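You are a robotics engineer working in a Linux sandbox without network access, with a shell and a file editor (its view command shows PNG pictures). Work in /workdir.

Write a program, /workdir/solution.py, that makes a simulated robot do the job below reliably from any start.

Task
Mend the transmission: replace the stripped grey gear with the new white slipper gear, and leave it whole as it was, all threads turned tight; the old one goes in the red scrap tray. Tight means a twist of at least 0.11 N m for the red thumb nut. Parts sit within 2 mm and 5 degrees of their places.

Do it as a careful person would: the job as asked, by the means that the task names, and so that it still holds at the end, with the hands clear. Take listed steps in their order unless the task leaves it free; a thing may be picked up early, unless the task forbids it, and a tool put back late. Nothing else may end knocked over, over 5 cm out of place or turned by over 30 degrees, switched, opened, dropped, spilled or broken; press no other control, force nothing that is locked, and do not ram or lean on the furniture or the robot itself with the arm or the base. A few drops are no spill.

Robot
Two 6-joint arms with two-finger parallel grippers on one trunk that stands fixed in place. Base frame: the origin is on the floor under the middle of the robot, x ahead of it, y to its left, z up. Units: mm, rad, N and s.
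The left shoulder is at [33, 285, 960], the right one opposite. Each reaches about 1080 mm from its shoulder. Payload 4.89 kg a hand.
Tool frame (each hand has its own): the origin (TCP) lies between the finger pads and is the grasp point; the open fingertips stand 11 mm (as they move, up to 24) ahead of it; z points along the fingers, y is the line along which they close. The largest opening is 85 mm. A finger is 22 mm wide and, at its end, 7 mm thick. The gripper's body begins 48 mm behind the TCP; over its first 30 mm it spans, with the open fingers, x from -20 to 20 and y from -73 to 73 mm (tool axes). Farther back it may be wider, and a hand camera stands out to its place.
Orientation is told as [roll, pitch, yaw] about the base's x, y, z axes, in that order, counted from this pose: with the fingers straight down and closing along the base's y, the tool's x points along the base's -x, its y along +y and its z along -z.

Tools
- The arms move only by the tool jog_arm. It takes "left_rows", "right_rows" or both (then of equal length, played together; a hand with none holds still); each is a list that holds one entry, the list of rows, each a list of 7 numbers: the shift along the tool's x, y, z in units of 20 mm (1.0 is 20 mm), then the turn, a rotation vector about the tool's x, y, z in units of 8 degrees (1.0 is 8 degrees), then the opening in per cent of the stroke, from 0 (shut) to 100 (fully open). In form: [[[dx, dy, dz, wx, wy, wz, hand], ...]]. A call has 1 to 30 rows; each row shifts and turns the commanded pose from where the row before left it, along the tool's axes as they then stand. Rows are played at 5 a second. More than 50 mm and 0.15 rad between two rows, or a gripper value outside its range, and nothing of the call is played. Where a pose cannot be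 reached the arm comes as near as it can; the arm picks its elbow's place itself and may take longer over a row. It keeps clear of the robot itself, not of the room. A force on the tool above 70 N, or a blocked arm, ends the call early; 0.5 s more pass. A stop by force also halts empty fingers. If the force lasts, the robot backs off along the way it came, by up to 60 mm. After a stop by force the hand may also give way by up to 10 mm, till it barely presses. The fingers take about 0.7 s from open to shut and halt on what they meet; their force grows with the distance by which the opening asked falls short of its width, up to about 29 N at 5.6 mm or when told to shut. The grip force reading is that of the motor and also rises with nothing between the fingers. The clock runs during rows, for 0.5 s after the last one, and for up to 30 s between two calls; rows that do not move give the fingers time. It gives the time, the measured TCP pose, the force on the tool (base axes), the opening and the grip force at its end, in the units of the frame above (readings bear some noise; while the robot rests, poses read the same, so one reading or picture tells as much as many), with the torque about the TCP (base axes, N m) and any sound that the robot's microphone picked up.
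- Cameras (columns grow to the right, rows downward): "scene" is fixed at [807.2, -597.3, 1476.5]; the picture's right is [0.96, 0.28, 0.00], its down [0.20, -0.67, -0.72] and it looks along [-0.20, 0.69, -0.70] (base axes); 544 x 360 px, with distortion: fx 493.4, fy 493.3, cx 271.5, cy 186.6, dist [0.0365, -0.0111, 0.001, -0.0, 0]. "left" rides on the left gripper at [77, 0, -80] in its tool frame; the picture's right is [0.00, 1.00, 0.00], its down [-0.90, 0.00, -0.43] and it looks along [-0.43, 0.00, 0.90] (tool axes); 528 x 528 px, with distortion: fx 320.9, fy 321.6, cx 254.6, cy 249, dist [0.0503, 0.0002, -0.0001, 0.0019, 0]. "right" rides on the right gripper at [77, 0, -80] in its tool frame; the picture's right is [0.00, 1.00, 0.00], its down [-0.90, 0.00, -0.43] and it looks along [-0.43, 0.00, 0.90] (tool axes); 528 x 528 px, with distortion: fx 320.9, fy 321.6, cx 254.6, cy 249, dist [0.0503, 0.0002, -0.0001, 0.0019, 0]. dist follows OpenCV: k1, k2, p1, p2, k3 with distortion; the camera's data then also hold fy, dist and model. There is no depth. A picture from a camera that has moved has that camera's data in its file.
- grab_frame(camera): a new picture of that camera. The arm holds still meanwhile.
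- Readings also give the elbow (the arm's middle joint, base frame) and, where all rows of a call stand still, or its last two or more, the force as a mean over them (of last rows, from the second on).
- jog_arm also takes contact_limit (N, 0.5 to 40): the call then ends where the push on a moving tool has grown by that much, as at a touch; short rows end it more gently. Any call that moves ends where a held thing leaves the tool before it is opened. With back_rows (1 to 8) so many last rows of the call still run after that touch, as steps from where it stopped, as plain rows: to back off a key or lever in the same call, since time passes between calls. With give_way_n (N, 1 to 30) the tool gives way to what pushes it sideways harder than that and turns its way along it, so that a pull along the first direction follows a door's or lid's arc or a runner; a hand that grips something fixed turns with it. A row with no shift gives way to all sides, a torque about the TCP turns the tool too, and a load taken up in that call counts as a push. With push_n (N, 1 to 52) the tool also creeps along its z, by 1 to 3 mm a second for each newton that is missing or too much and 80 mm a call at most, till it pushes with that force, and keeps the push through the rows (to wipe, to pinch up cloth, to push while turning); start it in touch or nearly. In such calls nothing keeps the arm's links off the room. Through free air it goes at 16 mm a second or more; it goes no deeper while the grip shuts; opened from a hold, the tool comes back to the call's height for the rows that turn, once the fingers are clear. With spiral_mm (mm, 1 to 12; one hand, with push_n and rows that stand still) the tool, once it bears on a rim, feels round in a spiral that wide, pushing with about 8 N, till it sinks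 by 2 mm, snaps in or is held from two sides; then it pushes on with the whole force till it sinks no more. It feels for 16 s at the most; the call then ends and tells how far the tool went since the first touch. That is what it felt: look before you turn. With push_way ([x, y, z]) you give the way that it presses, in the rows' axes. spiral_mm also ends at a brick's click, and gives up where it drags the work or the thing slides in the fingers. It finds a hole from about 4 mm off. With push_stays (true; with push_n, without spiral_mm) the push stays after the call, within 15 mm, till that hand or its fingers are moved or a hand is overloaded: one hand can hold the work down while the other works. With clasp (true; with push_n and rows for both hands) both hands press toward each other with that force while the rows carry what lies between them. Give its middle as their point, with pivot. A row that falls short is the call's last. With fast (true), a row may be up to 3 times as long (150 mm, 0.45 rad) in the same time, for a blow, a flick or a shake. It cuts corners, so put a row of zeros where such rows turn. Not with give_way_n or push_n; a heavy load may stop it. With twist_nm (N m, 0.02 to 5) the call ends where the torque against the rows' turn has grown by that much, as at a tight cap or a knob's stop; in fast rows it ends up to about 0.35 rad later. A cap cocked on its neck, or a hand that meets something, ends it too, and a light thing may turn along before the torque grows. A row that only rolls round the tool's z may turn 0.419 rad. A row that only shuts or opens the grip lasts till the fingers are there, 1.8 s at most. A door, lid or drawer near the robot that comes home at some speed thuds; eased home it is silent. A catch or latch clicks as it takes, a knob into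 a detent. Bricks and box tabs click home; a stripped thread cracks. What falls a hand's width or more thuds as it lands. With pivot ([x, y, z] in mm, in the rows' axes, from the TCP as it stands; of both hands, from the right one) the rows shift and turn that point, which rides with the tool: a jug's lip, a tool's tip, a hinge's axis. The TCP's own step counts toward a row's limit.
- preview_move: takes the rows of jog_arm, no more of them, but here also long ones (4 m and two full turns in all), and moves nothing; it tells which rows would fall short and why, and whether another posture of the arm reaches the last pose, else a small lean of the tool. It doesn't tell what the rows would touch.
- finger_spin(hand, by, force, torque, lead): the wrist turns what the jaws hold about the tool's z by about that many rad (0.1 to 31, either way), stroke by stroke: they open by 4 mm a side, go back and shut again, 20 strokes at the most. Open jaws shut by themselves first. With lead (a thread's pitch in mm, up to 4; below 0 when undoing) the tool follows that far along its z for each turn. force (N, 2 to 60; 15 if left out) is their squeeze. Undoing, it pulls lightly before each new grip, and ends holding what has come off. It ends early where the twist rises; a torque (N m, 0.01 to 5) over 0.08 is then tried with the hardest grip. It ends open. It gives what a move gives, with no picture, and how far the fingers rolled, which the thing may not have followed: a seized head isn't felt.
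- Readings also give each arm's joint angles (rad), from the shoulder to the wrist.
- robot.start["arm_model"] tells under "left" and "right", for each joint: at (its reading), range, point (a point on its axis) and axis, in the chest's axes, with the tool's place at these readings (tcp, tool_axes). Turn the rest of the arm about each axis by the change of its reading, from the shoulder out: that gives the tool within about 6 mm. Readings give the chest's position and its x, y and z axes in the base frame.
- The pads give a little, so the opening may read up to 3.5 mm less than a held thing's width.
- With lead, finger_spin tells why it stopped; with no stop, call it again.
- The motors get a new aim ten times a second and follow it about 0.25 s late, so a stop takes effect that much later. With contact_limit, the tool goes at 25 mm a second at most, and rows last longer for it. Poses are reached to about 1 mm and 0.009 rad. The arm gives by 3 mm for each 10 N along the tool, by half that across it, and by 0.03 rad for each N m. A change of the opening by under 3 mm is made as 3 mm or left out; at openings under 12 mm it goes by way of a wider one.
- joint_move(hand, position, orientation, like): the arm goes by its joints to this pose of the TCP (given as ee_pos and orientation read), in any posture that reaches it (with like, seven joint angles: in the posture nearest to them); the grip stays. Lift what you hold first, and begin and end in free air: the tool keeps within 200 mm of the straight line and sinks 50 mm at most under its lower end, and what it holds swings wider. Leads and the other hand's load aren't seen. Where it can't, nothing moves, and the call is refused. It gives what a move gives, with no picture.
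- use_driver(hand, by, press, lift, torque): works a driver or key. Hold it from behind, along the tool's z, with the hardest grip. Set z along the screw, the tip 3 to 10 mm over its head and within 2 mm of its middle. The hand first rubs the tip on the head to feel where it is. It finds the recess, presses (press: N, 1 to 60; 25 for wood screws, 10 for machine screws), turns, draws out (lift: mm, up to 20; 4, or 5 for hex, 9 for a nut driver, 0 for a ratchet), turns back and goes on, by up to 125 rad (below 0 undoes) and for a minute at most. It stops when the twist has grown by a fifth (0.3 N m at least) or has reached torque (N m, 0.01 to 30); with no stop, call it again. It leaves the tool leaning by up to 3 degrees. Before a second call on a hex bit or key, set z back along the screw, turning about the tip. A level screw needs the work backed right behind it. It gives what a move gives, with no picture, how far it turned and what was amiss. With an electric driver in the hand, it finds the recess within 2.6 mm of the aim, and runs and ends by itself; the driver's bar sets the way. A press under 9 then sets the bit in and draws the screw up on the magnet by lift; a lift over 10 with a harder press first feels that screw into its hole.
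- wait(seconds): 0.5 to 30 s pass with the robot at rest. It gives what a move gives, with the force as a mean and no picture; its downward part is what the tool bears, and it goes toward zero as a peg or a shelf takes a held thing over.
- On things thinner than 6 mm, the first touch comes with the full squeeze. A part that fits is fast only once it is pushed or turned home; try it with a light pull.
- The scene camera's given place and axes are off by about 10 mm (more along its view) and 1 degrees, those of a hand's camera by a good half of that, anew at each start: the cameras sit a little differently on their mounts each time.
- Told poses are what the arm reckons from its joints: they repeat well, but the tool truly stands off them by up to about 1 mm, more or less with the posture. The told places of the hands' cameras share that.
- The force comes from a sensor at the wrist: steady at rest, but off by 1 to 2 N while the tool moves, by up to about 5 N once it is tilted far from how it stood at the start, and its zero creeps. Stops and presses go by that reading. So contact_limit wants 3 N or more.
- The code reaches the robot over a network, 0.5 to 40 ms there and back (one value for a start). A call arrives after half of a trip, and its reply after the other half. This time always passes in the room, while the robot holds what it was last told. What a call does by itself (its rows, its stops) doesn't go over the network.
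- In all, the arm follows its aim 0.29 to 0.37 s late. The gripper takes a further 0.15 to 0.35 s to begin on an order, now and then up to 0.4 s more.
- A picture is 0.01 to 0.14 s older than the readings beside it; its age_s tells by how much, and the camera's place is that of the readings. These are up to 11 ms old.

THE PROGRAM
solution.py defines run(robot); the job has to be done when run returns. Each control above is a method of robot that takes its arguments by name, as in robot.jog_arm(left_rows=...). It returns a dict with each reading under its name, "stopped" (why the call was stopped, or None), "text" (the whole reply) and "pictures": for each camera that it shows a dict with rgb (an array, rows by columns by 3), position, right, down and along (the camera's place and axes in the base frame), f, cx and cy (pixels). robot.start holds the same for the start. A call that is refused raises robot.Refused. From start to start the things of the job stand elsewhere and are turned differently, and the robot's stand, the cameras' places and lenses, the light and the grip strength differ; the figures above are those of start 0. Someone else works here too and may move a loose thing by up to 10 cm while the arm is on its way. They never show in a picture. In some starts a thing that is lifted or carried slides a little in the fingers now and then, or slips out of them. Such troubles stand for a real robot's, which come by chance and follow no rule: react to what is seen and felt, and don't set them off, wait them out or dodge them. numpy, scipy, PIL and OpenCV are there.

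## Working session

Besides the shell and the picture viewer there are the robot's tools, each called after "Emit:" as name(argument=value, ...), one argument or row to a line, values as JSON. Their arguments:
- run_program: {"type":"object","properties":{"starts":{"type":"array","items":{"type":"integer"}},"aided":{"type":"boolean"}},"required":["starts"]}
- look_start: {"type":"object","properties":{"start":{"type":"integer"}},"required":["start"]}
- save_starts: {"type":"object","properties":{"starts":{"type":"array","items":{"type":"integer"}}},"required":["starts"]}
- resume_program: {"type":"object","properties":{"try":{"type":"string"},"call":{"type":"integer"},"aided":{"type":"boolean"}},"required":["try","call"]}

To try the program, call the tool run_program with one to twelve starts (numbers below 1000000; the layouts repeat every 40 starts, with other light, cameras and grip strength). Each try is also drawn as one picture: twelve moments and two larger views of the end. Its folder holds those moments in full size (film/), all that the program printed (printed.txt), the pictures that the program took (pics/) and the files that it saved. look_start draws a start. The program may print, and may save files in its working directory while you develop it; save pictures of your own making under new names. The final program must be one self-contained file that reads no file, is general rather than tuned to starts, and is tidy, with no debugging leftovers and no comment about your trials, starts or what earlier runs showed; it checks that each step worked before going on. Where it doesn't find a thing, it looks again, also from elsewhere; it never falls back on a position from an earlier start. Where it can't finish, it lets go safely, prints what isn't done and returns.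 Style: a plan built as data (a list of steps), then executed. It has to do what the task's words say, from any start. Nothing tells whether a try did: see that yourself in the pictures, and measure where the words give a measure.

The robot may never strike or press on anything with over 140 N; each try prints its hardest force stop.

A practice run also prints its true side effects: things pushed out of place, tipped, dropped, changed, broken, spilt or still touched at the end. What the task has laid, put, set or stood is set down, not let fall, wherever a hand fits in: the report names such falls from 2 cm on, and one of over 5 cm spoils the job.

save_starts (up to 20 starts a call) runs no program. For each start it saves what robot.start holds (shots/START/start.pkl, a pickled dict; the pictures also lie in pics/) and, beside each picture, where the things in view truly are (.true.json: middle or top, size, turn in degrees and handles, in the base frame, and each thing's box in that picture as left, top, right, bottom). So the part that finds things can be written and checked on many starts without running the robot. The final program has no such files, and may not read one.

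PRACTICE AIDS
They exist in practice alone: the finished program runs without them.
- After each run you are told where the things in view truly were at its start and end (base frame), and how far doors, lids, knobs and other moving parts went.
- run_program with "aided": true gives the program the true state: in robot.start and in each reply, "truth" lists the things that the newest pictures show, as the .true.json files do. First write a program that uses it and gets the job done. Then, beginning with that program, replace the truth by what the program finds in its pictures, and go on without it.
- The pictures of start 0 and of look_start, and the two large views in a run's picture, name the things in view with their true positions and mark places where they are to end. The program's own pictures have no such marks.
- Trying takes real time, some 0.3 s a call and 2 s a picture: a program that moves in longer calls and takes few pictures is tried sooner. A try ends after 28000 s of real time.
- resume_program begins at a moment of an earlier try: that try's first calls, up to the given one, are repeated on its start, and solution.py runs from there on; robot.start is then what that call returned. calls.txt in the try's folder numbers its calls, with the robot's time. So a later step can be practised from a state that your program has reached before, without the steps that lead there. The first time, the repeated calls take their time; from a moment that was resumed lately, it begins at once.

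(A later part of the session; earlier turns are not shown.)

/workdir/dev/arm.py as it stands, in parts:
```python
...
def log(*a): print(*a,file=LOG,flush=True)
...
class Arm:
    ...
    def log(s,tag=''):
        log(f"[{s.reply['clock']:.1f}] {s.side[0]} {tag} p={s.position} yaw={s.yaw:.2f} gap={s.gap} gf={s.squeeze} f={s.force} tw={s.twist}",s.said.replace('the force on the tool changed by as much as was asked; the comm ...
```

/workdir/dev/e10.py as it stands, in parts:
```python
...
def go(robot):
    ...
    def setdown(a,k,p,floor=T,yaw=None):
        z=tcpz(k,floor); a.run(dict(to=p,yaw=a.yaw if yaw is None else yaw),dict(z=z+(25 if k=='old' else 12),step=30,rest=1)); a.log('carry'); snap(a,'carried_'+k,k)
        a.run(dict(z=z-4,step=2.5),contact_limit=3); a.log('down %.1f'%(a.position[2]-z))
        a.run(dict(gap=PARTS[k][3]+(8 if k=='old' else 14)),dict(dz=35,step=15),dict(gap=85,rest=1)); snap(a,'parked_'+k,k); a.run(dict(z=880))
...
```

Emit:
run_program(
  starts=[1,2,5,13,18,20],
  aided=true,
)

```text
start 1: the program ran to its end; ended at 432 s after 268 calls; force stops 0; side effects: none; picture: runs/013_start1/film.png
truly, at the start (base frame, mm): white slipper gear middle [867.0, -147.0, 754.0], turned -29.0 degrees; silver pressure plate middle [792.0, 85.0, 807.0], turned -45.0 degrees; green slipper spring middle [792.0, 85.0, 818.0], turned -45.0 degrees; red thumb nut middle [792.0, 85.0, 829.0], turned -45.0 degrees; clear gear cover middle [792.0, 85.0, 815.0], turned -45.0 degrees; stripped grey gear middle [792.0, 85.0, 798.0], turned -45.0 degrees; red scrap tray top [888.0, 114.0, 757.0], turned -131.0 degrees; sponge middle [912.0, 403.0, 765.0]; charge current dial middle [1026.0, 274.0, 806.0], turned to 0.0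 degrees (shut -60.0, open 60.0); red scrap tray middle [888.0, 114.0, 764.0], turned -131.0 degrees
truly, at the end (base frame, mm): white slipper gear middle [792.0, 85.0, 798.0], turned -30.0 degrees; silver pressure plate middle [792.0, 85.0, 807.0], turned -22.0 degrees; green slipper spring middle [792.0, 85.0, 818.0], turned -83.0 degrees; red thumb nut middle [792.0, 85.0, 829.0], turned 98.0 degrees; clear gear cover middle [792.0, 85.0, 815.0], turned -43.0 degrees; stripped grey gear middle [887.0, 114.0, 761.0], turned -86.0 degrees; red scrap tray top [888.0, 114.0, 757.0], turned -131.0 degrees; red scrap tray middle [888.0, 114.0, 764.0], turned -131.0 degrees; green pack plug middle [960.0, 84.0, 753.0], turned 49.0 degrees; green pack lead middle [997.0, 42.0, 753.0]; gold pack plug middle [998.0, 123.0, 753.0], turned 49.0 degrees; gold pack lead middle [1036.0, 81.0, 753.0]; charge current dial middle [1026.0, 274.0, 806.0], turned to 0.0 degrees (shut -60.0, open 60.0); charger start key middle [1058.0, 242.0, 800.0], slid to -0.0 (shut 0.0, open 2.0); green label pack middle [1064.0, -24.0, 758.0], turned -45.0 degrees; gold label pack middle [1103.0, 15.0, 758.0], turned -45.0 degrees
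truly, parts that move: charge current dial turns from -60 (shut) to 60 (open) degrees: 0 at the start, 0 to 0 on the way, 0 at the end; charger start key slides from 0 (shut) to 2 (open) mm: -0 at the start, -0 to -0 on the way, -0 at the end; load test key slides from 0 (shut) to 2 (open) mm: -0 at the start, -0 to -0 on the way, -0 at the end

start 2: the program ran to its end; ended at 404 s after 259 calls; force stops 0; side effects: none; picture: runs/013_start2/film.png
truly, at the start (base frame, mm): white slipper gear middle [788.0, -53.0, 754.0], turned 98.0 degrees; silver pressure plate middle [651.0, 14.0, 807.0], turned -45.0 degrees; green slipper spring middle [651.0, 14.0, 818.0], turned -45.0 degrees; red thumb nut middle [651.0, 14.0, 829.0], turned -45.0 degrees; clear gear cover middle [651.0, 14.0, 815.0], turned -45.0 degrees; stripped grey gear middle [651.0, 14.0, 798.0], turned -45.0 degrees; red scrap tray top [584.0, -89.0, 754.0], turned -161.0 degrees; red scrap tray middle [584.0, -89.0, 761.0], turned -161.0 degrees; sponge middle [771.0, 332.0, 765.0]; charge current dial middle [885.0, 203.0, 806.0], turned to 0.0 degrees (shut -60.0, open 60.0)
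truly, at the end (base frame, mm): white slipper gear middle [651.0, 14.0, 798.0], turned 97.0 degrees; silver pressure plate middle [650.0, 14.0, 807.0], turned -35.0 degrees; green slipper spring middle [650.0, 14.0, 818.0], turned -49.0 degrees; red thumb nut middle [651.0, 14.0, 829.0], turned -31.0 degrees; clear gear cover middle [651.0, 14.0, 815.0], turned -45.0 degrees; stripped grey gear middle [585.0, -89.0, 758.0], turned -116.0 degrees; red scrap tray top [584.0, -89.0, 754.0], turned -161.0 degrees; red scrap tray middle [584.0, -89.0, 761.0], turned -161.0 degrees; green pack plug middle [818.0, 13.0, 753.0], turned 49.0 degrees; green pack lead middle [855.0, -29.0, 753.0]; gold pack plug middle [857.0, 52.0, 753.0], turned 49.0 degrees; gold pack lead middle [894.0, 10.0, 753.0]; green label pack middle [923.0, -95.0, 758.0], turned -45.0 degrees; pack charger middle [930.0, 194.0, 776.0], turned -45.0 degrees
truly, parts that move: charge current dial turns from -60 (shut) to 60 (open) degrees: 0 at the start, 0 to 0 on the way, 0 at the end; charger start key slides from 0 (shut) to 2 (open) mm: -0 at the start, -0 to -0 on the way, -0 at the end; load test key slides from 0 (shut) to 2 (open) mm: -0 at the start, -0 to -0 on the way, -0 at the end

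start 5: the program ran to its end; ended at 399 s after 247 calls; force stops 0; side effects: none; picture: runs/013_start5/film.png
truly, at the start (base frame, mm): white slipper gear middle [742.0, -118.0, 754.0], turned -151.0 degrees; silver pressure plate middle [686.0, -21.0, 807.0], turned -45.0 degrees; green slipper spring middle [686.0, -21.0, 818.0], turned -45.0 degrees; red thumb nut middle [686.0, -21.0, 829.0], turned -45.0 degrees; clear gear cover middle [686.0, -21.0, 815.0], turned -45.0 degrees; stripped grey gear middle [686.0, -21.0, 798.0], turned -45.0 degrees; red scrap tray top [665.0, -175.0, 754.0], turned -46.0 degrees; red scrap tray middle [665.0, -175.0, 761.0], turned -46.0 degrees; sponge middle [806.0, 297.0, 765.0]; charge current dial middle [920.0, 168.0, 806.0], turned to 0.0 degrees (shut -60.0, open 60.0); charger start key middle [952.0, 136.0, 800.0], slid to -0.0 (shut 0.0, open 2.0); green pack plug middle [854.0, -22.0, 753.0], turned 49.0 degrees; gold pack plug middle [892.0, 17.0, 753.0], turned 49.0 degrees; pack charger middle [965.0, 159.0, 776.0], turned -45.0 degrees
truly, at the end (base frame, mm): white slipper gear middle [686.0, -21.0, 798.0], turned 139.0 degrees; silver pressure plate middle [686.0, -21.0, 807.0], turned -47.0 degrees; green slipper spring middle [685.0, -21.0, 818.0], turned -15.0 degrees; red thumb nut middle [686.0, -21.0, 829.0], turned 39.0 degrees; clear gear cover middle [686.0, -21.0, 815.0], turned -45.0 degrees; stripped grey gear middle [665.0, -177.0, 758.0], turned -1.0 degrees; red scrap tray top [665.0, -175.0, 754.0], turned -46.0 degrees; red scrap tray middle [665.0, -175.0, 761.0], turned -46.0 degrees; green pack plug middle [854.0, -22.0, 753.0], turned 49.0 degrees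; green pack lead middle [891.0, -64.0, 753.0]; gold pack plug middle [892.0, 17.0, 753.0], turned 49.0 degrees; gold pack lead middle [930.0, -25.0, 753.0]; charge current dial middle [920.0, 168.0, 806.0], turned to 0.0 degrees (shut -60.0, open 60.0); charger start key middle [952.0, 136.0, 800.0], slid to -0.0 (shut 0.0, open 2.0); green label pack middle [958.0, -130.0, 758.0], turned -45.0 degrees; gold label pack middle [997.0, -92.0, 758.0], turned -45.0 degrees
truly, parts that move: charge current dial turns from -60 (shut) to 60 (open) degrees: 0 at the start, 0 to 0 on the way, 0 at the end; charger start key slides from 0 (shut) to 2 (open) mm: -0 at the start, -0 to -0 on the way, -0 at the end; load test key slides from 0 (shut) to 2 (open) mm: -0 at the start, -0 to -0 on the way, -0 at the end

start 13: the program ran to its end; ended at 401 s after 255 calls; force stops 0; side effects: none; picture: runs/013_start13/film.png
truly, at the start (base frame, mm): white slipper gear middle [856.0, 48.0, 754.0], turned 132.0 degrees; silver pressure plate middle [721.0, 85.0, 807.0], turned -45.0 degrees; green slipper spring middle [721.0, 85.0, 818.0], turned -45.0 degrees; red thumb nut middle [721.0, 85.0, 829.0], turned -45.0 degrees; clear gear cover middle [721.0, 85.0, 815.0], turned -45.0 degrees; stripped grey gear middle [721.0, 85.0, 798.0], turned -45.0 degrees; red scrap tray top [552.0, 141.0, 754.0], turned -45.0 degrees; sponge middle [841.0, 403.0, 765.0]; charge current dial middle [955.0, 274.0, 806.0], turned to 0.0 degrees (shut -60.0, open 60.0); red scrap tray middle [552.0, 141.0, 761.0], turned -45.0 degrees; charger start key middle [987.0, 242.0, 800.0], slid to -0.0 (shut 0.0, open 2.0)
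truly, at the end (base frame, mm): white slipper gear middle [722.0, 85.0, 798.0], turned 142.0 degrees; silver pressure plate middle [721.0, 85.0, 807.0], turned -47.0 degrees; green slipper spring middle [721.0, 85.0, 818.0], turned -16.0 degrees; red thumb nut middle [721.0, 85.0, 829.0], turned 34.0 degrees; clear gear cover middle [721.0, 85.0, 815.0], turned -45.0 degrees; stripped grey gear middle [551.0, 141.0, 758.0], turned 0.0 degrees; red scrap tray top [552.0, 141.0, 754.0], turned -45.0 degrees; green pack plug middle [889.0, 83.0, 753.0], turned 49.0 degrees; red scrap tray middle [552.0, 141.0, 761.0], turned -45.0 degrees; green pack lead middle [926.0, 42.0, 753.0]; gold pack plug middle [928.0, 122.0, 753.0], turned 49.0 degrees; gold pack lead middle [965.0, 81.0, 753.0]; charge current dial middle [955.0, 274.0, 806.0], turned to 0.0 degrees (shut -60.0, open 60.0); charger start key middle [987.0, 242.0, 800.0], slid to -0.0 (shut 0.0, open 2.0); green label pack middle [993.0, -25.0, 758.0], turned -45.0 degrees; gold label pack middle [1032.0, 14.0, 758.0], turned -45.0 degrees
truly, parts that move: charge current dial turns from -60 (shut) to 60 (open) degrees: 0 at the start, 0 to 0 on the way, 0 at the end; charger start key slides from 0 (shut) to 2 (open) mm: -0 at the start, -0 to -0 on the way, -0 at the end; load test key slides from 0 (shut) to 2 (open) mm: -0 at the start, -0 to -0 on the way, -0 at the end

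start 18: the program ran to its end; ended at 395 s after 252 calls; force stops 0; side effects: none; picture: runs/013_start18/film.png
truly, at the start (base frame, mm): white slipper gear middle [821.0, -174.0, 754.0], turned -177.0 degrees; silver pressure plate middle [686.0, 49.0, 807.0], turned -45.0 degrees; green slipper spring middle [686.0, 49.0, 818.0], turned -45.0 degrees; red thumb nut middle [686.0, 49.0, 829.0], turned -45.0 degrees; clear gear cover middle [686.0, 49.0, 815.0], turned -45.0 degrees; stripped grey gear middle [686.0, 49.0, 798.0], turned -45.0 degrees; red scrap tray top [653.0, -100.0, 754.0], turned 80.0 degrees; red scrap tray middle [653.0, -100.0, 761.0], turned 80.0 degrees
truly, at the end (base frame, mm): white slipper gear middle [686.0, 49.0, 798.0], turned -178.0 degrees; silver pressure plate middle [686.0, 49.0, 807.0], turned -34.0 degrees; green slipper spring middle [686.0, 50.0, 818.0], turned -27.0 degrees; red thumb nut middle [686.0, 49.0, 829.0], turned 60.0 degrees; clear gear cover middle [686.0, 49.0, 815.0], turned -45.0 degrees; stripped grey gear middle [653.0, -100.0, 758.0], turned -55.0 degrees; red scrap tray top [653.0, -100.0, 754.0], turned 80.0 degrees; red scrap tray middle [653.0, -100.0, 761.0], turned 80.0 degrees; green pack plug middle [854.0, 48.0, 753.0], turned 49.0 degrees; green pack lead middle [891.0, 7.0, 753.0]; gold pack plug middle [892.0, 87.0, 753.0], turned 49.0 degrees; gold pack lead middle [930.0, 45.0, 753.0]; charge current dial middle [920.0, 238.0, 806.0], turned to 0.0 degrees (shut -60.0, open 60.0); charger start key middle [952.0, 206.0, 800.0], slid to -0.0 (shut 0.0, open 2.0); green label pack middle [958.0, -60.0, 758.0], turned -45.0 degrees; gold label pack middle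 [997.0, -21.0, 758.0], turned -45.0 degrees
truly, parts that move: charge current dial turns from -60 (shut) to 60 (open) degrees: 0 at the start, 0 to 0 on the way, 0 at the end; charger start key slides from 0 (shut) to 2 (open) mm: -0 at the start, -0 to -0 on the way, -0 at the end; load test key slides from 0 (shut) to 2 (open) mm: -0 at the start, -0 to -0 on the way, -0 at the end

start 20: the program ran to its end; ended at 429 s after 274 calls; force stops 0; side effects: none; picture: runs/013_start20/film.png
truly, at the start (base frame, mm): white slipper gear middle [827.0, -194.0, 754.0], turned 72.0 degrees; silver pressure plate middle [820.0, 0.0, 807.0], turned -90.0 degrees; green slipper spring middle [820.0, 0.0, 818.0], turned -90.0 degrees; red thumb nut middle [820.0, 0.0, 829.0], turned -90.0 degrees; clear gear cover middle [820.0, 0.0, 815.0], turned -90.0 degrees; stripped grey gear middle [820.0, 0.0, 798.0], turned -90.0 degrees; red scrap tray top [740.0, 160.0, 754.0], turned -90.0 degrees; red scrap tray middle [740.0, 160.0, 761.0], turned -90.0 degrees; green label pack middle [935.0, -270.0, 758.0], turned -90.0 degrees; green pack lead middle [934.0, -175.0, 753.0]; green pack plug middle [937.0, -120.0, 753.0], turned 4.0 degrees; gold label pack middle [990.0, -270.0, 758.0], turned -90.0 degrees
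truly, at the end (base frame, mm): white slipper gear middle [820.0, 0.0, 798.0], turned 72.0 degrees; silver pressure plate middle [820.0, 0.0, 807.0], turned -92.0 degrees; green slipper spring middle [820.0, 0.0, 818.0], turned -116.0 degrees; red thumb nut middle [820.0, 0.0, 829.0], turned 0.0 degrees; clear gear cover middle [820.0, 0.0, 815.0], turned -90.0 degrees; stripped grey gear middle [740.0, 161.0, 758.0], turned -90.0 degrees; red scrap tray top [740.0, 160.0, 754.0], turned -90.0 degrees; green pack plug middle [937.0, -120.0, 753.0], turned 4.0 degrees; red scrap tray middle [740.0, 160.0, 761.0], turned -90.0 degrees; green pack lead middle [934.0, -175.0, 753.0]; gold pack plug middle [992.0, -120.0, 753.0], turned 4.0 degrees; gold pack lead middle [989.0, -175.0, 753.0]; green label pack middle [935.0, -270.0, 758.0], turned -90.0 degrees; gold label pack middle [990.0, -270.0, 758.0], turned -90.0 degrees; pack charger middle [1145.0, -70.0, 776.0], turned -90.0 degrees; sponge middle [1130.0, 140.0, 765.0]
truly, parts that move: charge current dial turns from -60 (shut) to 60 (open) degrees: 0 at the start, 0 to 0 on the way, 0 at the end; charger start key slides from 0 (shut) to 2 (open) mm: -0 at the start, -0 to -0 on the way, -0 at the end; load test key slides from 0 (shut) to 2 (open) mm: -0 at the start, -0 to -0 on the way, -0 at the end
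```

```bash
cd /workdir; for d in runs/013*; do echo $d; tail -2 $d/log.txt | cut -c1-200; done
```

```text
runs/013_start1
     71 fitted_cover [792.0, 85.0, 815.0] -43.0 tilt 0 in tool [ 0.06 -0.77 71.6 ]
END 830.1859862804413
runs/013_start13
     68 fitted_cover [721.0, 85.0, 815.0] -45.0 tilt 0 in tool [ 0.05  1.09 69.49]
END 854.6142830848694
runs/013_start18
     71 fitted_cover [686.0, 49.0, 815.0] -45.0 tilt 0 in tool [ 0.31 -0.02 70.9 ]
END 836.7885720729828
runs/013_start2
     65 fitted_cover [651.0, 14.0, 815.0] -45.0 tilt 0 in tool [ 0.04 -0.04 69.6 ]
END 837.0943355560303
runs/013_start20
     71 fitted_cover [820.0, 0.0, 815.0] -90.0 tilt 0 in tool [ 0.86 -0.06 69.7 ]
END 844.9569439888
runs/013_start5
     65 fitted_cover [686.0, -21.0, 815.0] -45.0 tilt 0 in tool [-0.16 -0.71 69.2 ]
END 843.7669441699982
```

```bash
cd /workdir; for d in runs/013*; do echo $d $(grep -c MOVED $d/log.txt) $(grep -m1 -o 'gf=[0-9.]*' <(grep 'lift cover' $d/log.txt)); grep -E "twist|spiral|sound" $d/log.txt | sed 's/  */ /g' | cut -c1-250; grep -E "(mid|tight|snug)_nut" $d/log.txt | awk '{printf "%s %s; ",$2,$6}'; grep -oE "(fit|nut on|cover|snap) -?[0-9.]+ " $d/log.txt | tr '\n' ' '; echo; grep -E "held_|carried_|above_" $d/log.txt | sed 's/\[[^]]*\] [-0-9.]* tilt//; s/in tool//; s/  */ /g; s/^ [0-9]* //' | awk '{printf "%s|", $0}' | sed -E 's/held_/h./g; s/carried_/c./g; s/above_/a./g; s/([0-9]\.[0-9])[0-9]/\1/g'; echo; done
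```

```text
runs/013_start1 0 gf=34.6
twist 0.02 [-0.01 0.02 0.05 0.05 0.06 0.12 0.16 0.08 0.06 0.01 0.11 0.14 0.09 0.01 0.11 0.14 0.11 0.09 -0.01 0.15 0.1 ]
snug_nut 136.0; mid_nut 101.0; tight_nut 98.0; fit 0.3  fit 0.3  fit 0.9  nut on 6.3  cover 2.0  snap -1.9  
h.cover 0 [ 0.2 -0.6 31.5 ]|c.cover 0 [-0.5 -0.2 31.3 ]|h.nut 0 [-0.4 0.5 20.1 ]|c.nut 0 [ 0.6 -0. 20.2]|h.spring 1 [ 0.3 0.2 19.6 ]|c.spring 1 [ 0.4 0.0 19.5 ]|h.plate 0 [-0.0 -0.4 24.1 ]|c.plate 0 [-0. -0.1 24. ]|h.old 1 [ 0.1 0.1 17. ]|c.old 1 [ 0.4 -0.1 17.2 ]|h.new 0 [ 0.0 -0.3 16.4 ]|a.new 0 [-0.0 -0.2 16.8 ]|h.plate 0 [ 1.2 -0.1 24.1 ]|a.plate 1 [ 0.7 0.1 24. ]|h.spring 0 [ 0.3 -0.4 20.2 ]|a.spring 0 [ 0.7 0.2 20.9 ]|h.nut 0 [-0.1 -0.5 20. ]|a.nut 0 [ 0.2 0. 20. ]|h.cover 0 [-0.2 -0.2 32.3 ]|a.cover 0 [ 0.5 -0.7 32.5 ]|
runs/013_start13 2 gf=33.2
twist 0.02 [-0.01 0.03 0.03 0.02 0.06 0.09 0.14 0.1 0.09 0.08 0.16 0.12 0.08 0.02 0.11 0.12 0.14 0. 0.02 0.15 0.15]
snug_nut 74.0; mid_nut 37.0; tight_nut 34.0; fit 0.2  fit 0.4  fit -0.6  nut on 6.3  cover 1.3  snap -0.1  
h.cover 0 [-0.4 0.0 32.2 ]|c.cover 0 [-0.1 0.4 31.7 ]|h.nut 0 [-0.1 -0.6 19.9 ]|c.nut 0 [-0.0 -0.1 20. ]|h.spring 0 [-0.2 0.5 19.5 ]|c.spring 0 [ 0.2 0.3 19.3 ]|h.plate 0 [-0.6 -0.0 24. ]|c.plate 0 [-0.2 0.5 23.9 ]|h.old 0 [ 0.2 -0.1 17.3 ]|c.old 0 [ 0.1 -0.7 16.9 ]|h.new 0 [-0.3 0.1 17.6 ]|a.new 0 [-0.4 -0.2 17.8 ]|h.plate 0 [-0.3 -0.1 23.8]|a.plate 0 [ 0.1 0.6 24.4]|h.spring 0 [-0.2 0.7 19.6 ]|a.spring 0 [ 0.0 -0.4 19.3 ]|h.nut 0 [ 0.3 -0.1 19.9 ]|a.nut 0 [ 0.5 -0.0 20.3 ]|h.cover 0 [ 0.8 0.2 32.2 ]|a.cover 0 [ 0.7 -0.3 32.5 ]|
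runs/013_start18 0 gf=36.9
[258.0] l spiral -0.7 p=[684.8 49.3 837. ] yaw=-0.00 gap=12.9 gf=36.6 f=[-0.3 0.7 1. ] tw=0.0 0]]
twist 0.0 [0.03 0.02 0.08 0.09 0.09 0.1 0.17 0.11 0.06 0.02 0.13 0.02 0.07 0.01 0.09 0.2 0.09 0.02 0.03 0.1 0.08]
snug_nut 103.0; mid_nut 63.0; tight_nut 60.0; fit -0.4  fit -0.0  fit 18.1  fit -0.7  nut on 5.5  cover 0.5  snap -2.3  
h.cover 0 [ 0.7 0.8 32.4]|c.cover 0 [ 0.5 0.8 32. ]|h.nut 0 [-0.3 -1.0 20.4 ]|c.nut 0 [-1.1 0.0 20.9 ]|h.spring 0 [ 0.6 0.5 19.7 ]|c.spring 0 [-0.2 0.3 19.7 ]|h.plate 0 [-0.3 1.0 24.1 ]|c.plate 0 [-0.5 0.8 24.1 ]|h.old 0 [ 0.6 0.7 16.7 ]|c.old 0 [ 0.2 0.6 16.7 ]|h.new 0 [ 0.2 0.6 16.9 ]|a.new 0 [-0.2 0.4 16.8 ]|h.plate 0 [ 0.8 0.6 23.4 ]|a.plate 0 [ 0.5 0.5 23.8 ]|h.spring 0 [-0.6 1.0 19.4 ]|a.spring 0 [-1.5 0.8 19. ]|h.nut 0 [ 0.6 0.0 19.9 ]|a.nut 0 [ 0.5 0.7 19.4 ]|h.cover 0 [-0.1 0.9 31.5 ]|a.cover 0 [-0.3 1.0 31.7 ]|
runs/013_start2 0 gf=38.6
[232.2] l spiral 0.1 p=[650.5 14.8 831. ] yaw=0.00 gap=15.6 gf=38.7 f=[0.6 0.2 0.7] tw=-0.01 0.0, 1.0]]
twist -0.01 [0. 0.09 0.14 0.13 0.17 0.19 0.18 0.12 0.07 0.13 0.25 0. 0.12 0.11 0.18 0.21 0.19 0.11 0.1 0.24 0.18]
snug_nut 5.0; mid_nut -27.0; tight_nut -31.0; fit 0.4  fit 28.5  fit 0.1  fit -0.8  nut on 5.8  cover 1.4  snap 0.0  
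h.cover 0 [ 0.1 -0.5 32.4 ]|c.cover 0 [ 0.8 -0.6 32.3 ]|h.nut 0 [-1.2 -0.3 19.9 ]|c.nut 1 [-2.9 -0.0 20.6 ]|h.spring 0 [ 1.2 0.2 20.5]|c.spring 0 [ 1.1 -0.3 20.4]|h.plate 0 [-0.2 -0.1 24.1 ]|c.plate 0 [-0.1 -0.8 25. ]|h.old 0 [-0.1 -0.2 16.9 ]|c.old 0 [ 0.7 0.1 17.1 ]|h.new 0 [-0.1 -0.5 18. ]|a.new 0 [-0.6 -0.0 17.6 ]|h.plate 0 [-0.4 -0.5 24. ]|a.plate 0 [-0.2 -0.0 24.4 ]|h.spring 0 [ 0.2 -1.0 19.3 ]|a.spring 0 [ 0.9 -0.8 18.9]|h.nut 0 [ 0.6 -0.2 20.6 ]|a.nut 0 [ 0.6 -0.4 18.1 ]|h.cover 0 [ 0.5 -0.8 32.3 ]|a.cover 1 [-0.2 -0.4 32.1 ]|
runs/013_start20 0 gf=36.8
twist 0.03 [0.04 0.02 0.04 0.05 0.12 0.13 0.23 0.15 0.1 0.04 0.09 0.17 0.21 0.09 0.07 0.14 0.14 0.08 0.03 0.09 0.16]
snug_nut 41.0; mid_nut 4.0; tight_nut 0.0; fit 0.2  fit -0.3  fit -1.0  nut on 6.0  cover 1.2  snap -6.2  
h.cover 0 [ 1.0 0.3 31.1 ]|c.cover 0 [ 0.6 0.0 31.4 ]|h.nut 0 [-0.2 0.2 19.8 ]|c.nut 0 [-0.4 -0.6 18.9 ]|h.spring 0 [ 0.4 -0.0 19.4 ]|c.spring 0 [ 0.3 0.1 19.7 ]|h.plate 1 [-0.0 0.0 24.4 ]|c.plate 1 [ 0.2 0.0 24.3 ]|h.old 0 [ 0.2 -0. 16. ]|c.old 0 [ 0.6 -0.5 16.7]|h.new 0 [ 0.1 -0.2 17.1 ]|a.new 0 [-0.2 -0.6 17.4 ]|h.plate 0 [-0.2 -0.1 23. ]|a.plate 0 [-0.2 -0.2 22.9 ]|h.spring 0 [ 0.4 0.1 18.6 ]|a.spring 0 [ 0.2 -0.3 18.4 ]|h.nut 2 [-0.4 -0.1 19.9 ]|a.nut 2 [ 0.2 -0.4 20.2]|h.cover 0 [-0.8 0.0 31.6 ]|a.cover 0 [-0.5 -0.0 32. ]|
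runs/013_start5 0 gf=35.5
[208.2] r spiral -0.4 p=[684. -20.6 814.5] yaw=-0.00 gap=53.2 gf=35.6 f=[ 0.2 -0.6 0.4] tw=0.0 0]]
twist -0.02 [0.02 0.06 0.04 0.11 0.13 0.13 0.26 0.14 0.13 0.04 0.1 0.16 0.14 0.08 0.07 0.2 0.19 0.09 0.06 0.07 0.14]
snug_nut 79.0; mid_nut 43.0; tight_nut 40.0; fit 37.8  fit -0.4  fit -0.3  fit -0.5  nut on 5.4  cover 1.5  snap 0.3  
h.cover 0 [-0.5 -0.8 31. ]|c.cover 0 [-0.3 -0.2 30.8 ]|h.nut 0 [-0.2 0.9 20.5 ]|c.nut 0 [-0.2 -0.9 20.9 ]|h.spring 0 [ 1.4 -0.7 19. ]|c.spring 0 [ 0.9 -0.2 18.8 ]|h.plate 0 [-0.0 -0.3 24.3 ]|c.plate 0 [-0.0 -0.2 24.3 ]|h.old 1 [ 0.9 -0.8 17. ]|c.old 0 [ 1.3 -0.9 17.0]|h.new 0 [-0.7 -0.4 16.3 ]|a.new 0 [-1.6 -0.8 17. ]|h.plate 0 [-0.5 -0.7 24. ]|a.plate 0 [ 0.2 -1. 23.5]|h.spring 0 [ 0.0 -0.1 19.4 ]|a.spring 0 [ 0.6 -0.8 18.8 ]|h.nut 2 [-0.6 -0.7 19.8 ]|a.nut 2 [-0.6 0.1 19.1]|h.cover 0 [ 0.4 -0.7 32.2 ]|a.cover 0 [ 0.6 -0.3 32.1 ]|
```

```bash
cd /workdir/dev; cat > vis.py <<'E'
import cv2
import numpy as np
from scipy.optimize import least_squares
from scipy.spatial.transform import Rotation


class Shot:
    """A picture with its camera; `fix` corrects the told mount (shift and turn, camera axes)."""

    def __init__(self, picture, fix=np.zeros(6)):
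        self.rgb = np.ascontiguousarray(picture["rgb"], np.uint8)
        self.told_position = np.array(picture["position"], float)
        self.told_axes = Rotation.from_matrix([picture["right"], picture["down"], picture["along"]]).as_matrix()
        self.focal = np.array([picture["f"], picture.get("fy", picture["f"])], float)
        self.middle = np.array([picture["cx"], picture["cy"]], float)
        self.dist = np.array(picture.get("dist", np.zeros(5)), float)
        self.correct(fix)

    def correct(self, fix):
        self.position = self.told_position + self.told_axes.T @ fix[:3]
        self.axes = Rotation.from_rotvec(fix[3:]).as_matrix() @ self.told_axes

    def project(self, points):
        q = (points - self.position) @ self.axes.T
        depth = np.maximum(q[..., 2], 1.0)
        x, y = np.clip(q[..., 0] / depth, -2, 2), np.clip(q[..., 1] / depth, -2, 2)
        k1, k2, p1, p2, k3 = self.dist
        r = x * x + y * y
        scale = 1 + r * (k1 + r * (k2 + r * k3))
        bent = np.stack([x * scale + 2 * p1 * x * y + p2 * (r + 2 * x * x),
                         y * scale + 2 * p2 * x * y + p1 * (r + 2 * y * y)], -1)
        return bent * self.focal + self.middle

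    def on_plane(self, pixels, z):
        """Where the rays through these pixels meet the level plane at height z."""
        flat = ((np.array(pixels, float) - self.middle) / self.focal).reshape(-1, 1, 2)
        flat = cv2.undistortPoints(flat, np.eye(3), self.dist).reshape(-1, 2)
        rays = np.c_[flat, np.ones(len(flat))] @ self.axes
        return self.position + rays * ((z - self.position[2]) / np.minimum(rays[:, 2], -1e-3))[:, None]

    def sample(self, image, points):
        """The image's values at a two-dimensional array of points in the room (0 outside the picture)."""
        pixels = self.project(points).astype(np.float32)
        return cv2.remap(image, pixels[..., 0], pixels[..., 1], cv2.INTER_LINEAR)

    def colours(self):
        smooth = cv2.GaussianBlur(self.rgb.astype(np.float32), (0, 0), 0.7)
        return smooth[..., 0], smooth[..., 1], smooth[..., 2]

    def wood(self):
        r, g, b = self.colours()
        return (r > 1.02 * g) & (r < 1.65 * g) & (g > 1.06 * b) & (g < 1.9 * b) & (r > 45)


def level_grid(centre, half, cell, z):
    steps = np.arange(-half, half + cell / 2, cell)
    x, y = np.meshgrid(centre[0] + steps, centre[1] + steps, indexing="ij")
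    return np.dstack([x, y, np.full(x.shape, float(z))])


def grain_matches(shots, centre, z, search):
    """Pairs of pixels that show the same bit of the bench's grain in two pictures."""
    cell, size = 0.8, 16
    grid = level_grid(centre, 200, cell, z)
    grain, usable = [], []
    for shot in shots:
        flat = shot.sample(np.log(sum(shot.colours()) + 20), grid)
        grain.append(cv2.GaussianBlur(flat, (0, 0), 0.8) - cv2.GaussianBlur(flat, (0, 0), 5))
        near = np.linalg.norm(grid[..., :2] - shot.position[:2], axis=-1) < 1.3 * (shot.position[2] - z)
        wood = shot.sample(shot.wood().astype(np.float32), grid) * near
        usable.append(cv2.blur(wood, (2 * size + 12,) * 2) > 0.97)
    span = size + search
    matches = []
    for a in range(len(shots)):
        for b in range(a):
            pairs = []
            for i in range(span, len(grid) - span - 1, 24):
                for j in range(span, len(grid) - span - 1, 24):
                    if not (usable[a][i, j] and usable[b][i, j]):
                        continue
                    score = cv2.matchTemplate(grain[b][i - span:i + span + 1, j - span:j + span + 1],
                                              grain[a][i - size:i + size + 1, j - size:j + size + 1],
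                                              cv2.TM_CCOEFF_NORMED)
                    peak, best = summit(score)
                    if best > 0.5:
                        pairs.append([grid[i, j], grid[i, j] + [*((peak - search) * cell), 0]])
            if pairs:
                pairs = np.array(pairs)
                matches.append((a, b, shots[a].project(pairs[:, 0]), shots[b].project(pairs[:, 1])))
    return matches


def summit(score):
    """The place of a map's highest value, to a fraction of a cell, and that value (-1 if on the border)."""
    i, j = np.unravel_index(np.argmax(score), score.shape)
    if not (0 < i < score.shape[0] - 1 and 0 < j < score.shape[1] - 1):
        return np.array([i, j], float), -1.0
    around = score[i - 1:i + 2, j - 1:j + 2].astype(float)
    slope = np.array([around[2, 1] - around[0, 1], around[1, 2] - around[1, 0]]) / 2
    cross = (around[2, 2] + around[0, 0] - around[0, 2] - around[2, 0]) / 4
    curve = np.array([[around[2, 1] + around[0, 1] - 2 * around[1, 1] - 1e-9, cross],
                      [cross, around[1, 2] + around[1, 0] - 2 * around[1, 1] - 1e-9]])
    return np.array([i, j]) - np.clip(np.linalg.pinv(curve) @ slope, -1, 1), float(score[i, j])


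def calibrate(shots, centre, z):
    """The mount correction that makes the bench's grain agree between the pictures; None if none does."""
    fix = np.zeros(6)
    for search, tolerance in ((36, 1.0), (5, 0.2), (3, 0.15)):
        matches = grain_matches(shots, centre, z, search)
        if sum(len(m[2]) for m in matches) < 40:
            return None

        def misfit(trial):
            for shot in shots:
                shot.correct(trial)
            return np.concatenate([(shots[a].on_plane(p, z) - shots[b].on_plane(q, z))[:, :2].ravel()
                                   for a, b, p, q in matches])

        fix = least_squares(misfit, fix, loss="cauchy", f_scale=tolerance, x_scale=[1] * 3 + [0.004] * 3).x
        rest = np.median(np.abs(misfit(fix)))
    calibrate.info=(sum(len(m[2]) for m in matches),rest)
    return fix if rest < 0.4 else None
E
cat > tl.py <<'E'
import pickle,glob,os,numpy as np,time
np.set_printoptions(precision=2,suppress=True,linewidth=200)
def load(run,pat='*'):
    out=[]
    for f in sorted(glob.glob(f'{run}/s[0-9][0-9][0-9]_{pat}.pkl')):
        d=pickle.load(open(f,'rb')); d['name']=os.path.basename(f)[5:-4]; d['file']=f; out.append(d)
    return out
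E
cat > t2.py <<'E'
from vis import *; from tl import *
FIX={}
for run in sorted(glob.glob('../runs/013*')):
    D=load(run,'cal*')
    for side in('left','right'):
        S=[Shot(d['pic']) for d in D if d['side']==side]
        if not S: continue
        c=D[0]['truth']['stripped grey gear']['centre'][:2]; t=time.time()
        f=calibrate(S,c,750); print(run,side,f[:3],f[3:]*1000,calibrate.info,round(time.time()-t,1)); FIX[os.path.basename(run),side]=f
        for sub in([0,1,2],[3,4,5],[1,2,3,4],[0,3,4,5]):
            g=calibrate([Shot(d['pic']) for i,d in enumerate([d for d in D if d['side']==side]) if i in sub],c,750)
            if g is None: print('   none'); continue
            d=[d for d in D if d['side']==side][5]; a,b=Shot(d['pic'],f),Shot(d['pic'],g); P=d['p']-[0,0,20]
            print('    ',sub,'error at the fingers',b.on_plane([a.project(P)],P[2])[0,:2]-P[:2],calibrate.info[0],end='')
        print()
pickle.dump(FIX,open('fix.pkl','wb'))
E
python3 t2.py
```

```text
../runs/013_start1 left [12.51  3.77 -6.37] [  -3.54   97.09 -209.66] (1484, np.float64(0.13533741704043223)) 2.4
     [0, 1, 2] error at the fingers [ 68.42 -32.96] 608   none
     [1, 2, 3, 4] error at the fingers [-0.22 -0.04] 549     [0, 3, 4, 5] error at the fingers [0.1  0.29] 455
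../runs/013_start1 right [0.91 0.39 1.79] [ 8.09 -4.96  6.67] (903, np.float64(0.12998386772488857)) 1.9
   none
   none
     [1, 2, 3, 4] error at the fingers [-0.09  0.05] 338     [0, 3, 4, 5] error at the fingers [0.17 0.22] 289
../runs/013_start13 left [ -3.99  -0.27 -10.77] [ -9.06 -10.54  31.28] (1601, np.float64(0.09982808404907928)) 2.4
   none
   none
     [1, 2, 3, 4] error at the fingers [-0.19  0.01] 615     [0, 3, 4, 5] error at the fingers [0.24 0.23] 517
../runs/013_start18 left [-8.08  3.21 10.67] [  3.85 -10.63  33.49] (1395, np.float64(0.1400846032347829)) 2.3
   none
   none
     [1, 2, 3, 4] error at the fingers [-0.59  0.16] 524     [0, 3, 4, 5] error at the fingers [ 0.34 -0.07] 411
../runs/013_start18 right [7.7  4.13 4.52] [  4.95  10.64 -39.35] (1089, np.float64(0.10052959989712917)) 2.0
     [0, 1, 2] error at the fingers [15.94  1.94] 376   none
     [1, 2, 3, 4] error at the fingers [0.07 0.13] 441     [0, 3, 4, 5] error at the fingers [ 0.02 -0.07] 336
../runs/013_start2 left [-22.12  12.48  -6.8 ] [   2.71 -118.99  243.94] (1295, np.float64(0.1434977865997098)) 2.8
   none
   none
     [1, 2, 3, 4] error at the fingers [-0.14  0.2 ] 575     [0, 3, 4, 5] error at the fingers [0.57 0.22] 418
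../runs/013_start20 left [-6.98  1.72 -1.91] [ -5.24 -42.34  76.83] (1845, np.float64(0.10855402400266456)) 2.6
     [0, 1, 2] error at the fingers [-38.78 -48.94] 134   none
     [1, 2, 3, 4] error at the fingers [ 0.01 -0.03] 771     [0, 3, 4, 5] error at the fingers [ 0.01 -0.13] 616
../runs/013_start20 right [3.65 2.93 1.56] [ 2.76  0.64 -8.25] (1293, np.float64(0.12520106871500758)) 2.1
   none
   none
     [1, 2, 3, 4] error at the fingers [-0.21  0.03] 483     [0, 3, 4, 5] error at the fingers [ 0.52 -0.17] 437
../runs/013_start5 right [-4.24  1.07  2.37] [  1.89 -31.04  77.72] (1593, np.float64(0.12022319842908047)) 2.6
   none
   none
     [1, 2, 3, 4] error at the fingers [ 0.12 -0.  ] 663     [0, 3, 4, 5] error at the fingers [-0.04  0.04] 520
```

```bash
cd /workdir; ls; ls dev; cat dev/arm.py
```

```text
__pycache__
dev
pics
runs
shots
solution.py
start0
arm.py
e1.py
e10.py
e2.py
e3.py
e4.py
e5.py
e6.py
e7.py
e8.py
e9.py
fix.pkl
lib.py
mont.py
t1.py
t2.py
tl.py
vis.py
import numpy as np, cv2, pickle, time
from scipy.spatial.transform import Rotation
np.set_printoptions(precision=2,suppress=True,linewidth=200)
LOG=open('log.txt','w')
def log(*a): print(*a,file=LOG,flush=True)
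FINGERS_DOWN = np.diag([-1.0, 1.0, -1.0])
def tool_axes(yaw, pitch=0.0):
    return Rotation.from_euler("ZY", [yaw, pitch]).as_matrix() @ FINGERS_DOWN
def tip_length(gap):
    return float(np.interp(gap, [0, 13, 21, 30, 42.5, 54.4, 68.5, 85], [23.8, 24.2, 24, 23.5, 22, 19.8, 16.5, 10.7]))
class Arm:
    def __init__(self, robot, side):
        self.robot, self.side = robot, side
        model = robot.start["arm_model"][side]
        self.base = np.array(model["point"][0][:2]) + robot.start["chest position"][:2]
        self.wrist_sign = np.sign(model["axis"][-1][2])
        self.yaw = 0.0; self.pitch=0.0
        self.read(robot.start); self.resync(); self.opening = 85.0
    def read(self, reply):
        get = lambda name: np.array(reply[f"{self.side}_{name}"], float)
        self.reply = reply
        self.position = get("ee_pos")
        self.axes = Rotation.from_euler("xyz", get("orientation")).as_matrix() @ FINGERS_DOWN
        self.force, self.twist = get("ft_force"), get("wrist_torque")[2]
        self.gap, self.squeeze = float(get("finger_gap")), float(get("finger_force"))
        self.wrist = get("joint angles")[-1]
    def resync(self):
        self.aim, self.aim_axes = self.position.copy(), self.axes.copy()
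        yaw = np.arctan2(-self.axes[0, 1], self.axes[1, 1])
        self.yaw += (yaw - self.yaw + np.pi) % (2 * np.pi) - np.pi
    def reach(self, z):
        return np.hypot(np.sqrt(max(815.0**2 - (z - 718.0)**2, 0)) + 100, 133)
    def margin(self, p): return self.reach(p[2]) - np.linalg.norm(np.array(p[:2]) - self.base)
    def within(self,p,spare=12):
        p=np.array(p,float); u=p[:2]-self.base; u/=np.linalg.norm(u); p[:2]-=u*max(0,spare-self.margin(p)); return p
    def run(self, *legs, **options):
        """legs: dicts with to / z / dz / yaw / gap / step / rest"""
        rows, p, R, yaw, pitch = [], self.aim, self.aim_axes, self.yaw, self.pitch
        for leg in legs:
            self.opening = leg.get("gap", self.opening)
            goal = np.array(p)
            if "to" in leg: goal[:len(leg["to"])] = leg["to"]
            goal[2] = leg.get("z", goal[2]) + leg.get("dz", 0)
            yaw1, pitch1 = leg.get("yaw", yaw), leg.get("pitch", pitch)
            way = np.linalg.norm(goal - p)
            roll_only = way == 0 and pitch1 == pitch == 0 and np.allclose(R,tool_axes(yaw),atol=1e-9)
            turn = np.hypot(yaw1 - yaw, pitch1 - pitch)
            n = max(1, int(np.ceil(max(way / leg.get("step", 45), turn / leg.get("turn", 0.41 if roll_only else 0.13)))))
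            start = p
            for i in range(1, n + 1):
                q, S = start + (goal - start) * i / n, tool_axes(yaw + (yaw1 - yaw) * i / n, pitch + (pitch1 - pitch) * i / n)
                rows.append([*(R.T @ (q - p) / 20), *(Rotation.from_matrix(R.T @ S).as_rotvec() / np.radians(8)), self.opening / 0.85])
                p, R = q, S
            rows += [[0] * 6 + [self.opening / 0.85]] * leg.get("rest", 0)
            yaw, pitch = yaw1, pitch1
        self.said=''
        for i in range(0, len(rows), 30):
            chunk = [[round(float(v), 7) for v in row] for row in rows[i:i + 30]]
            self.read(self.robot.jog_arm(**{f"{self.side}_rows": [chunk]}, **options))
            self.said+=' '.join(l for l in self.reply['text'].split('\n') if not l.startswith(('left_','right_','chest','clock','right joints','left joints')))
            if self.reply["stopped"]: break
        if self.reply["stopped"]:
            straight=np.allclose(p[:2],self.aim[:2]) and yaw==self.yaw and pitch==self.pitch
            if straight: self.aim=np.array([*p[:2],self.position[2]])
            else: self.yaw=self.yaw+0; self.yaw=self.wrist_yaw(); self.resync()
            return False
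        self.aim, self.aim_axes, self.yaw, self.pitch = p, R, yaw, pitch
        return True
    def wrist_yaw(self):
        j=self.reply[f"{self.side}_joint angles"]; return self.wrist_sign*(j[-1]-j[0])
    def settle(self, xy, tol=0.35):
        for _ in range(3):
            e = np.array(xy) - self.position[:2]
            if np.linalg.norm(e) < tol: break
            self.run(dict(dz=4), dict(to=self.aim[:2] + e, dz=-4))
    def log(s,tag=''):
        log(f"[{s.reply['clock']:.1f}] {s.side[0]} {tag} p={s.position} yaw={s.yaw:.2f} gap={s.gap} gf={s.squeeze} f={s.force} tw={s.twist}",s.said.replace('the force on the tool changed by as much as was asked; the commanded pose now lies on the row\'s line, as far along as the tool got','TOUCH'))
```

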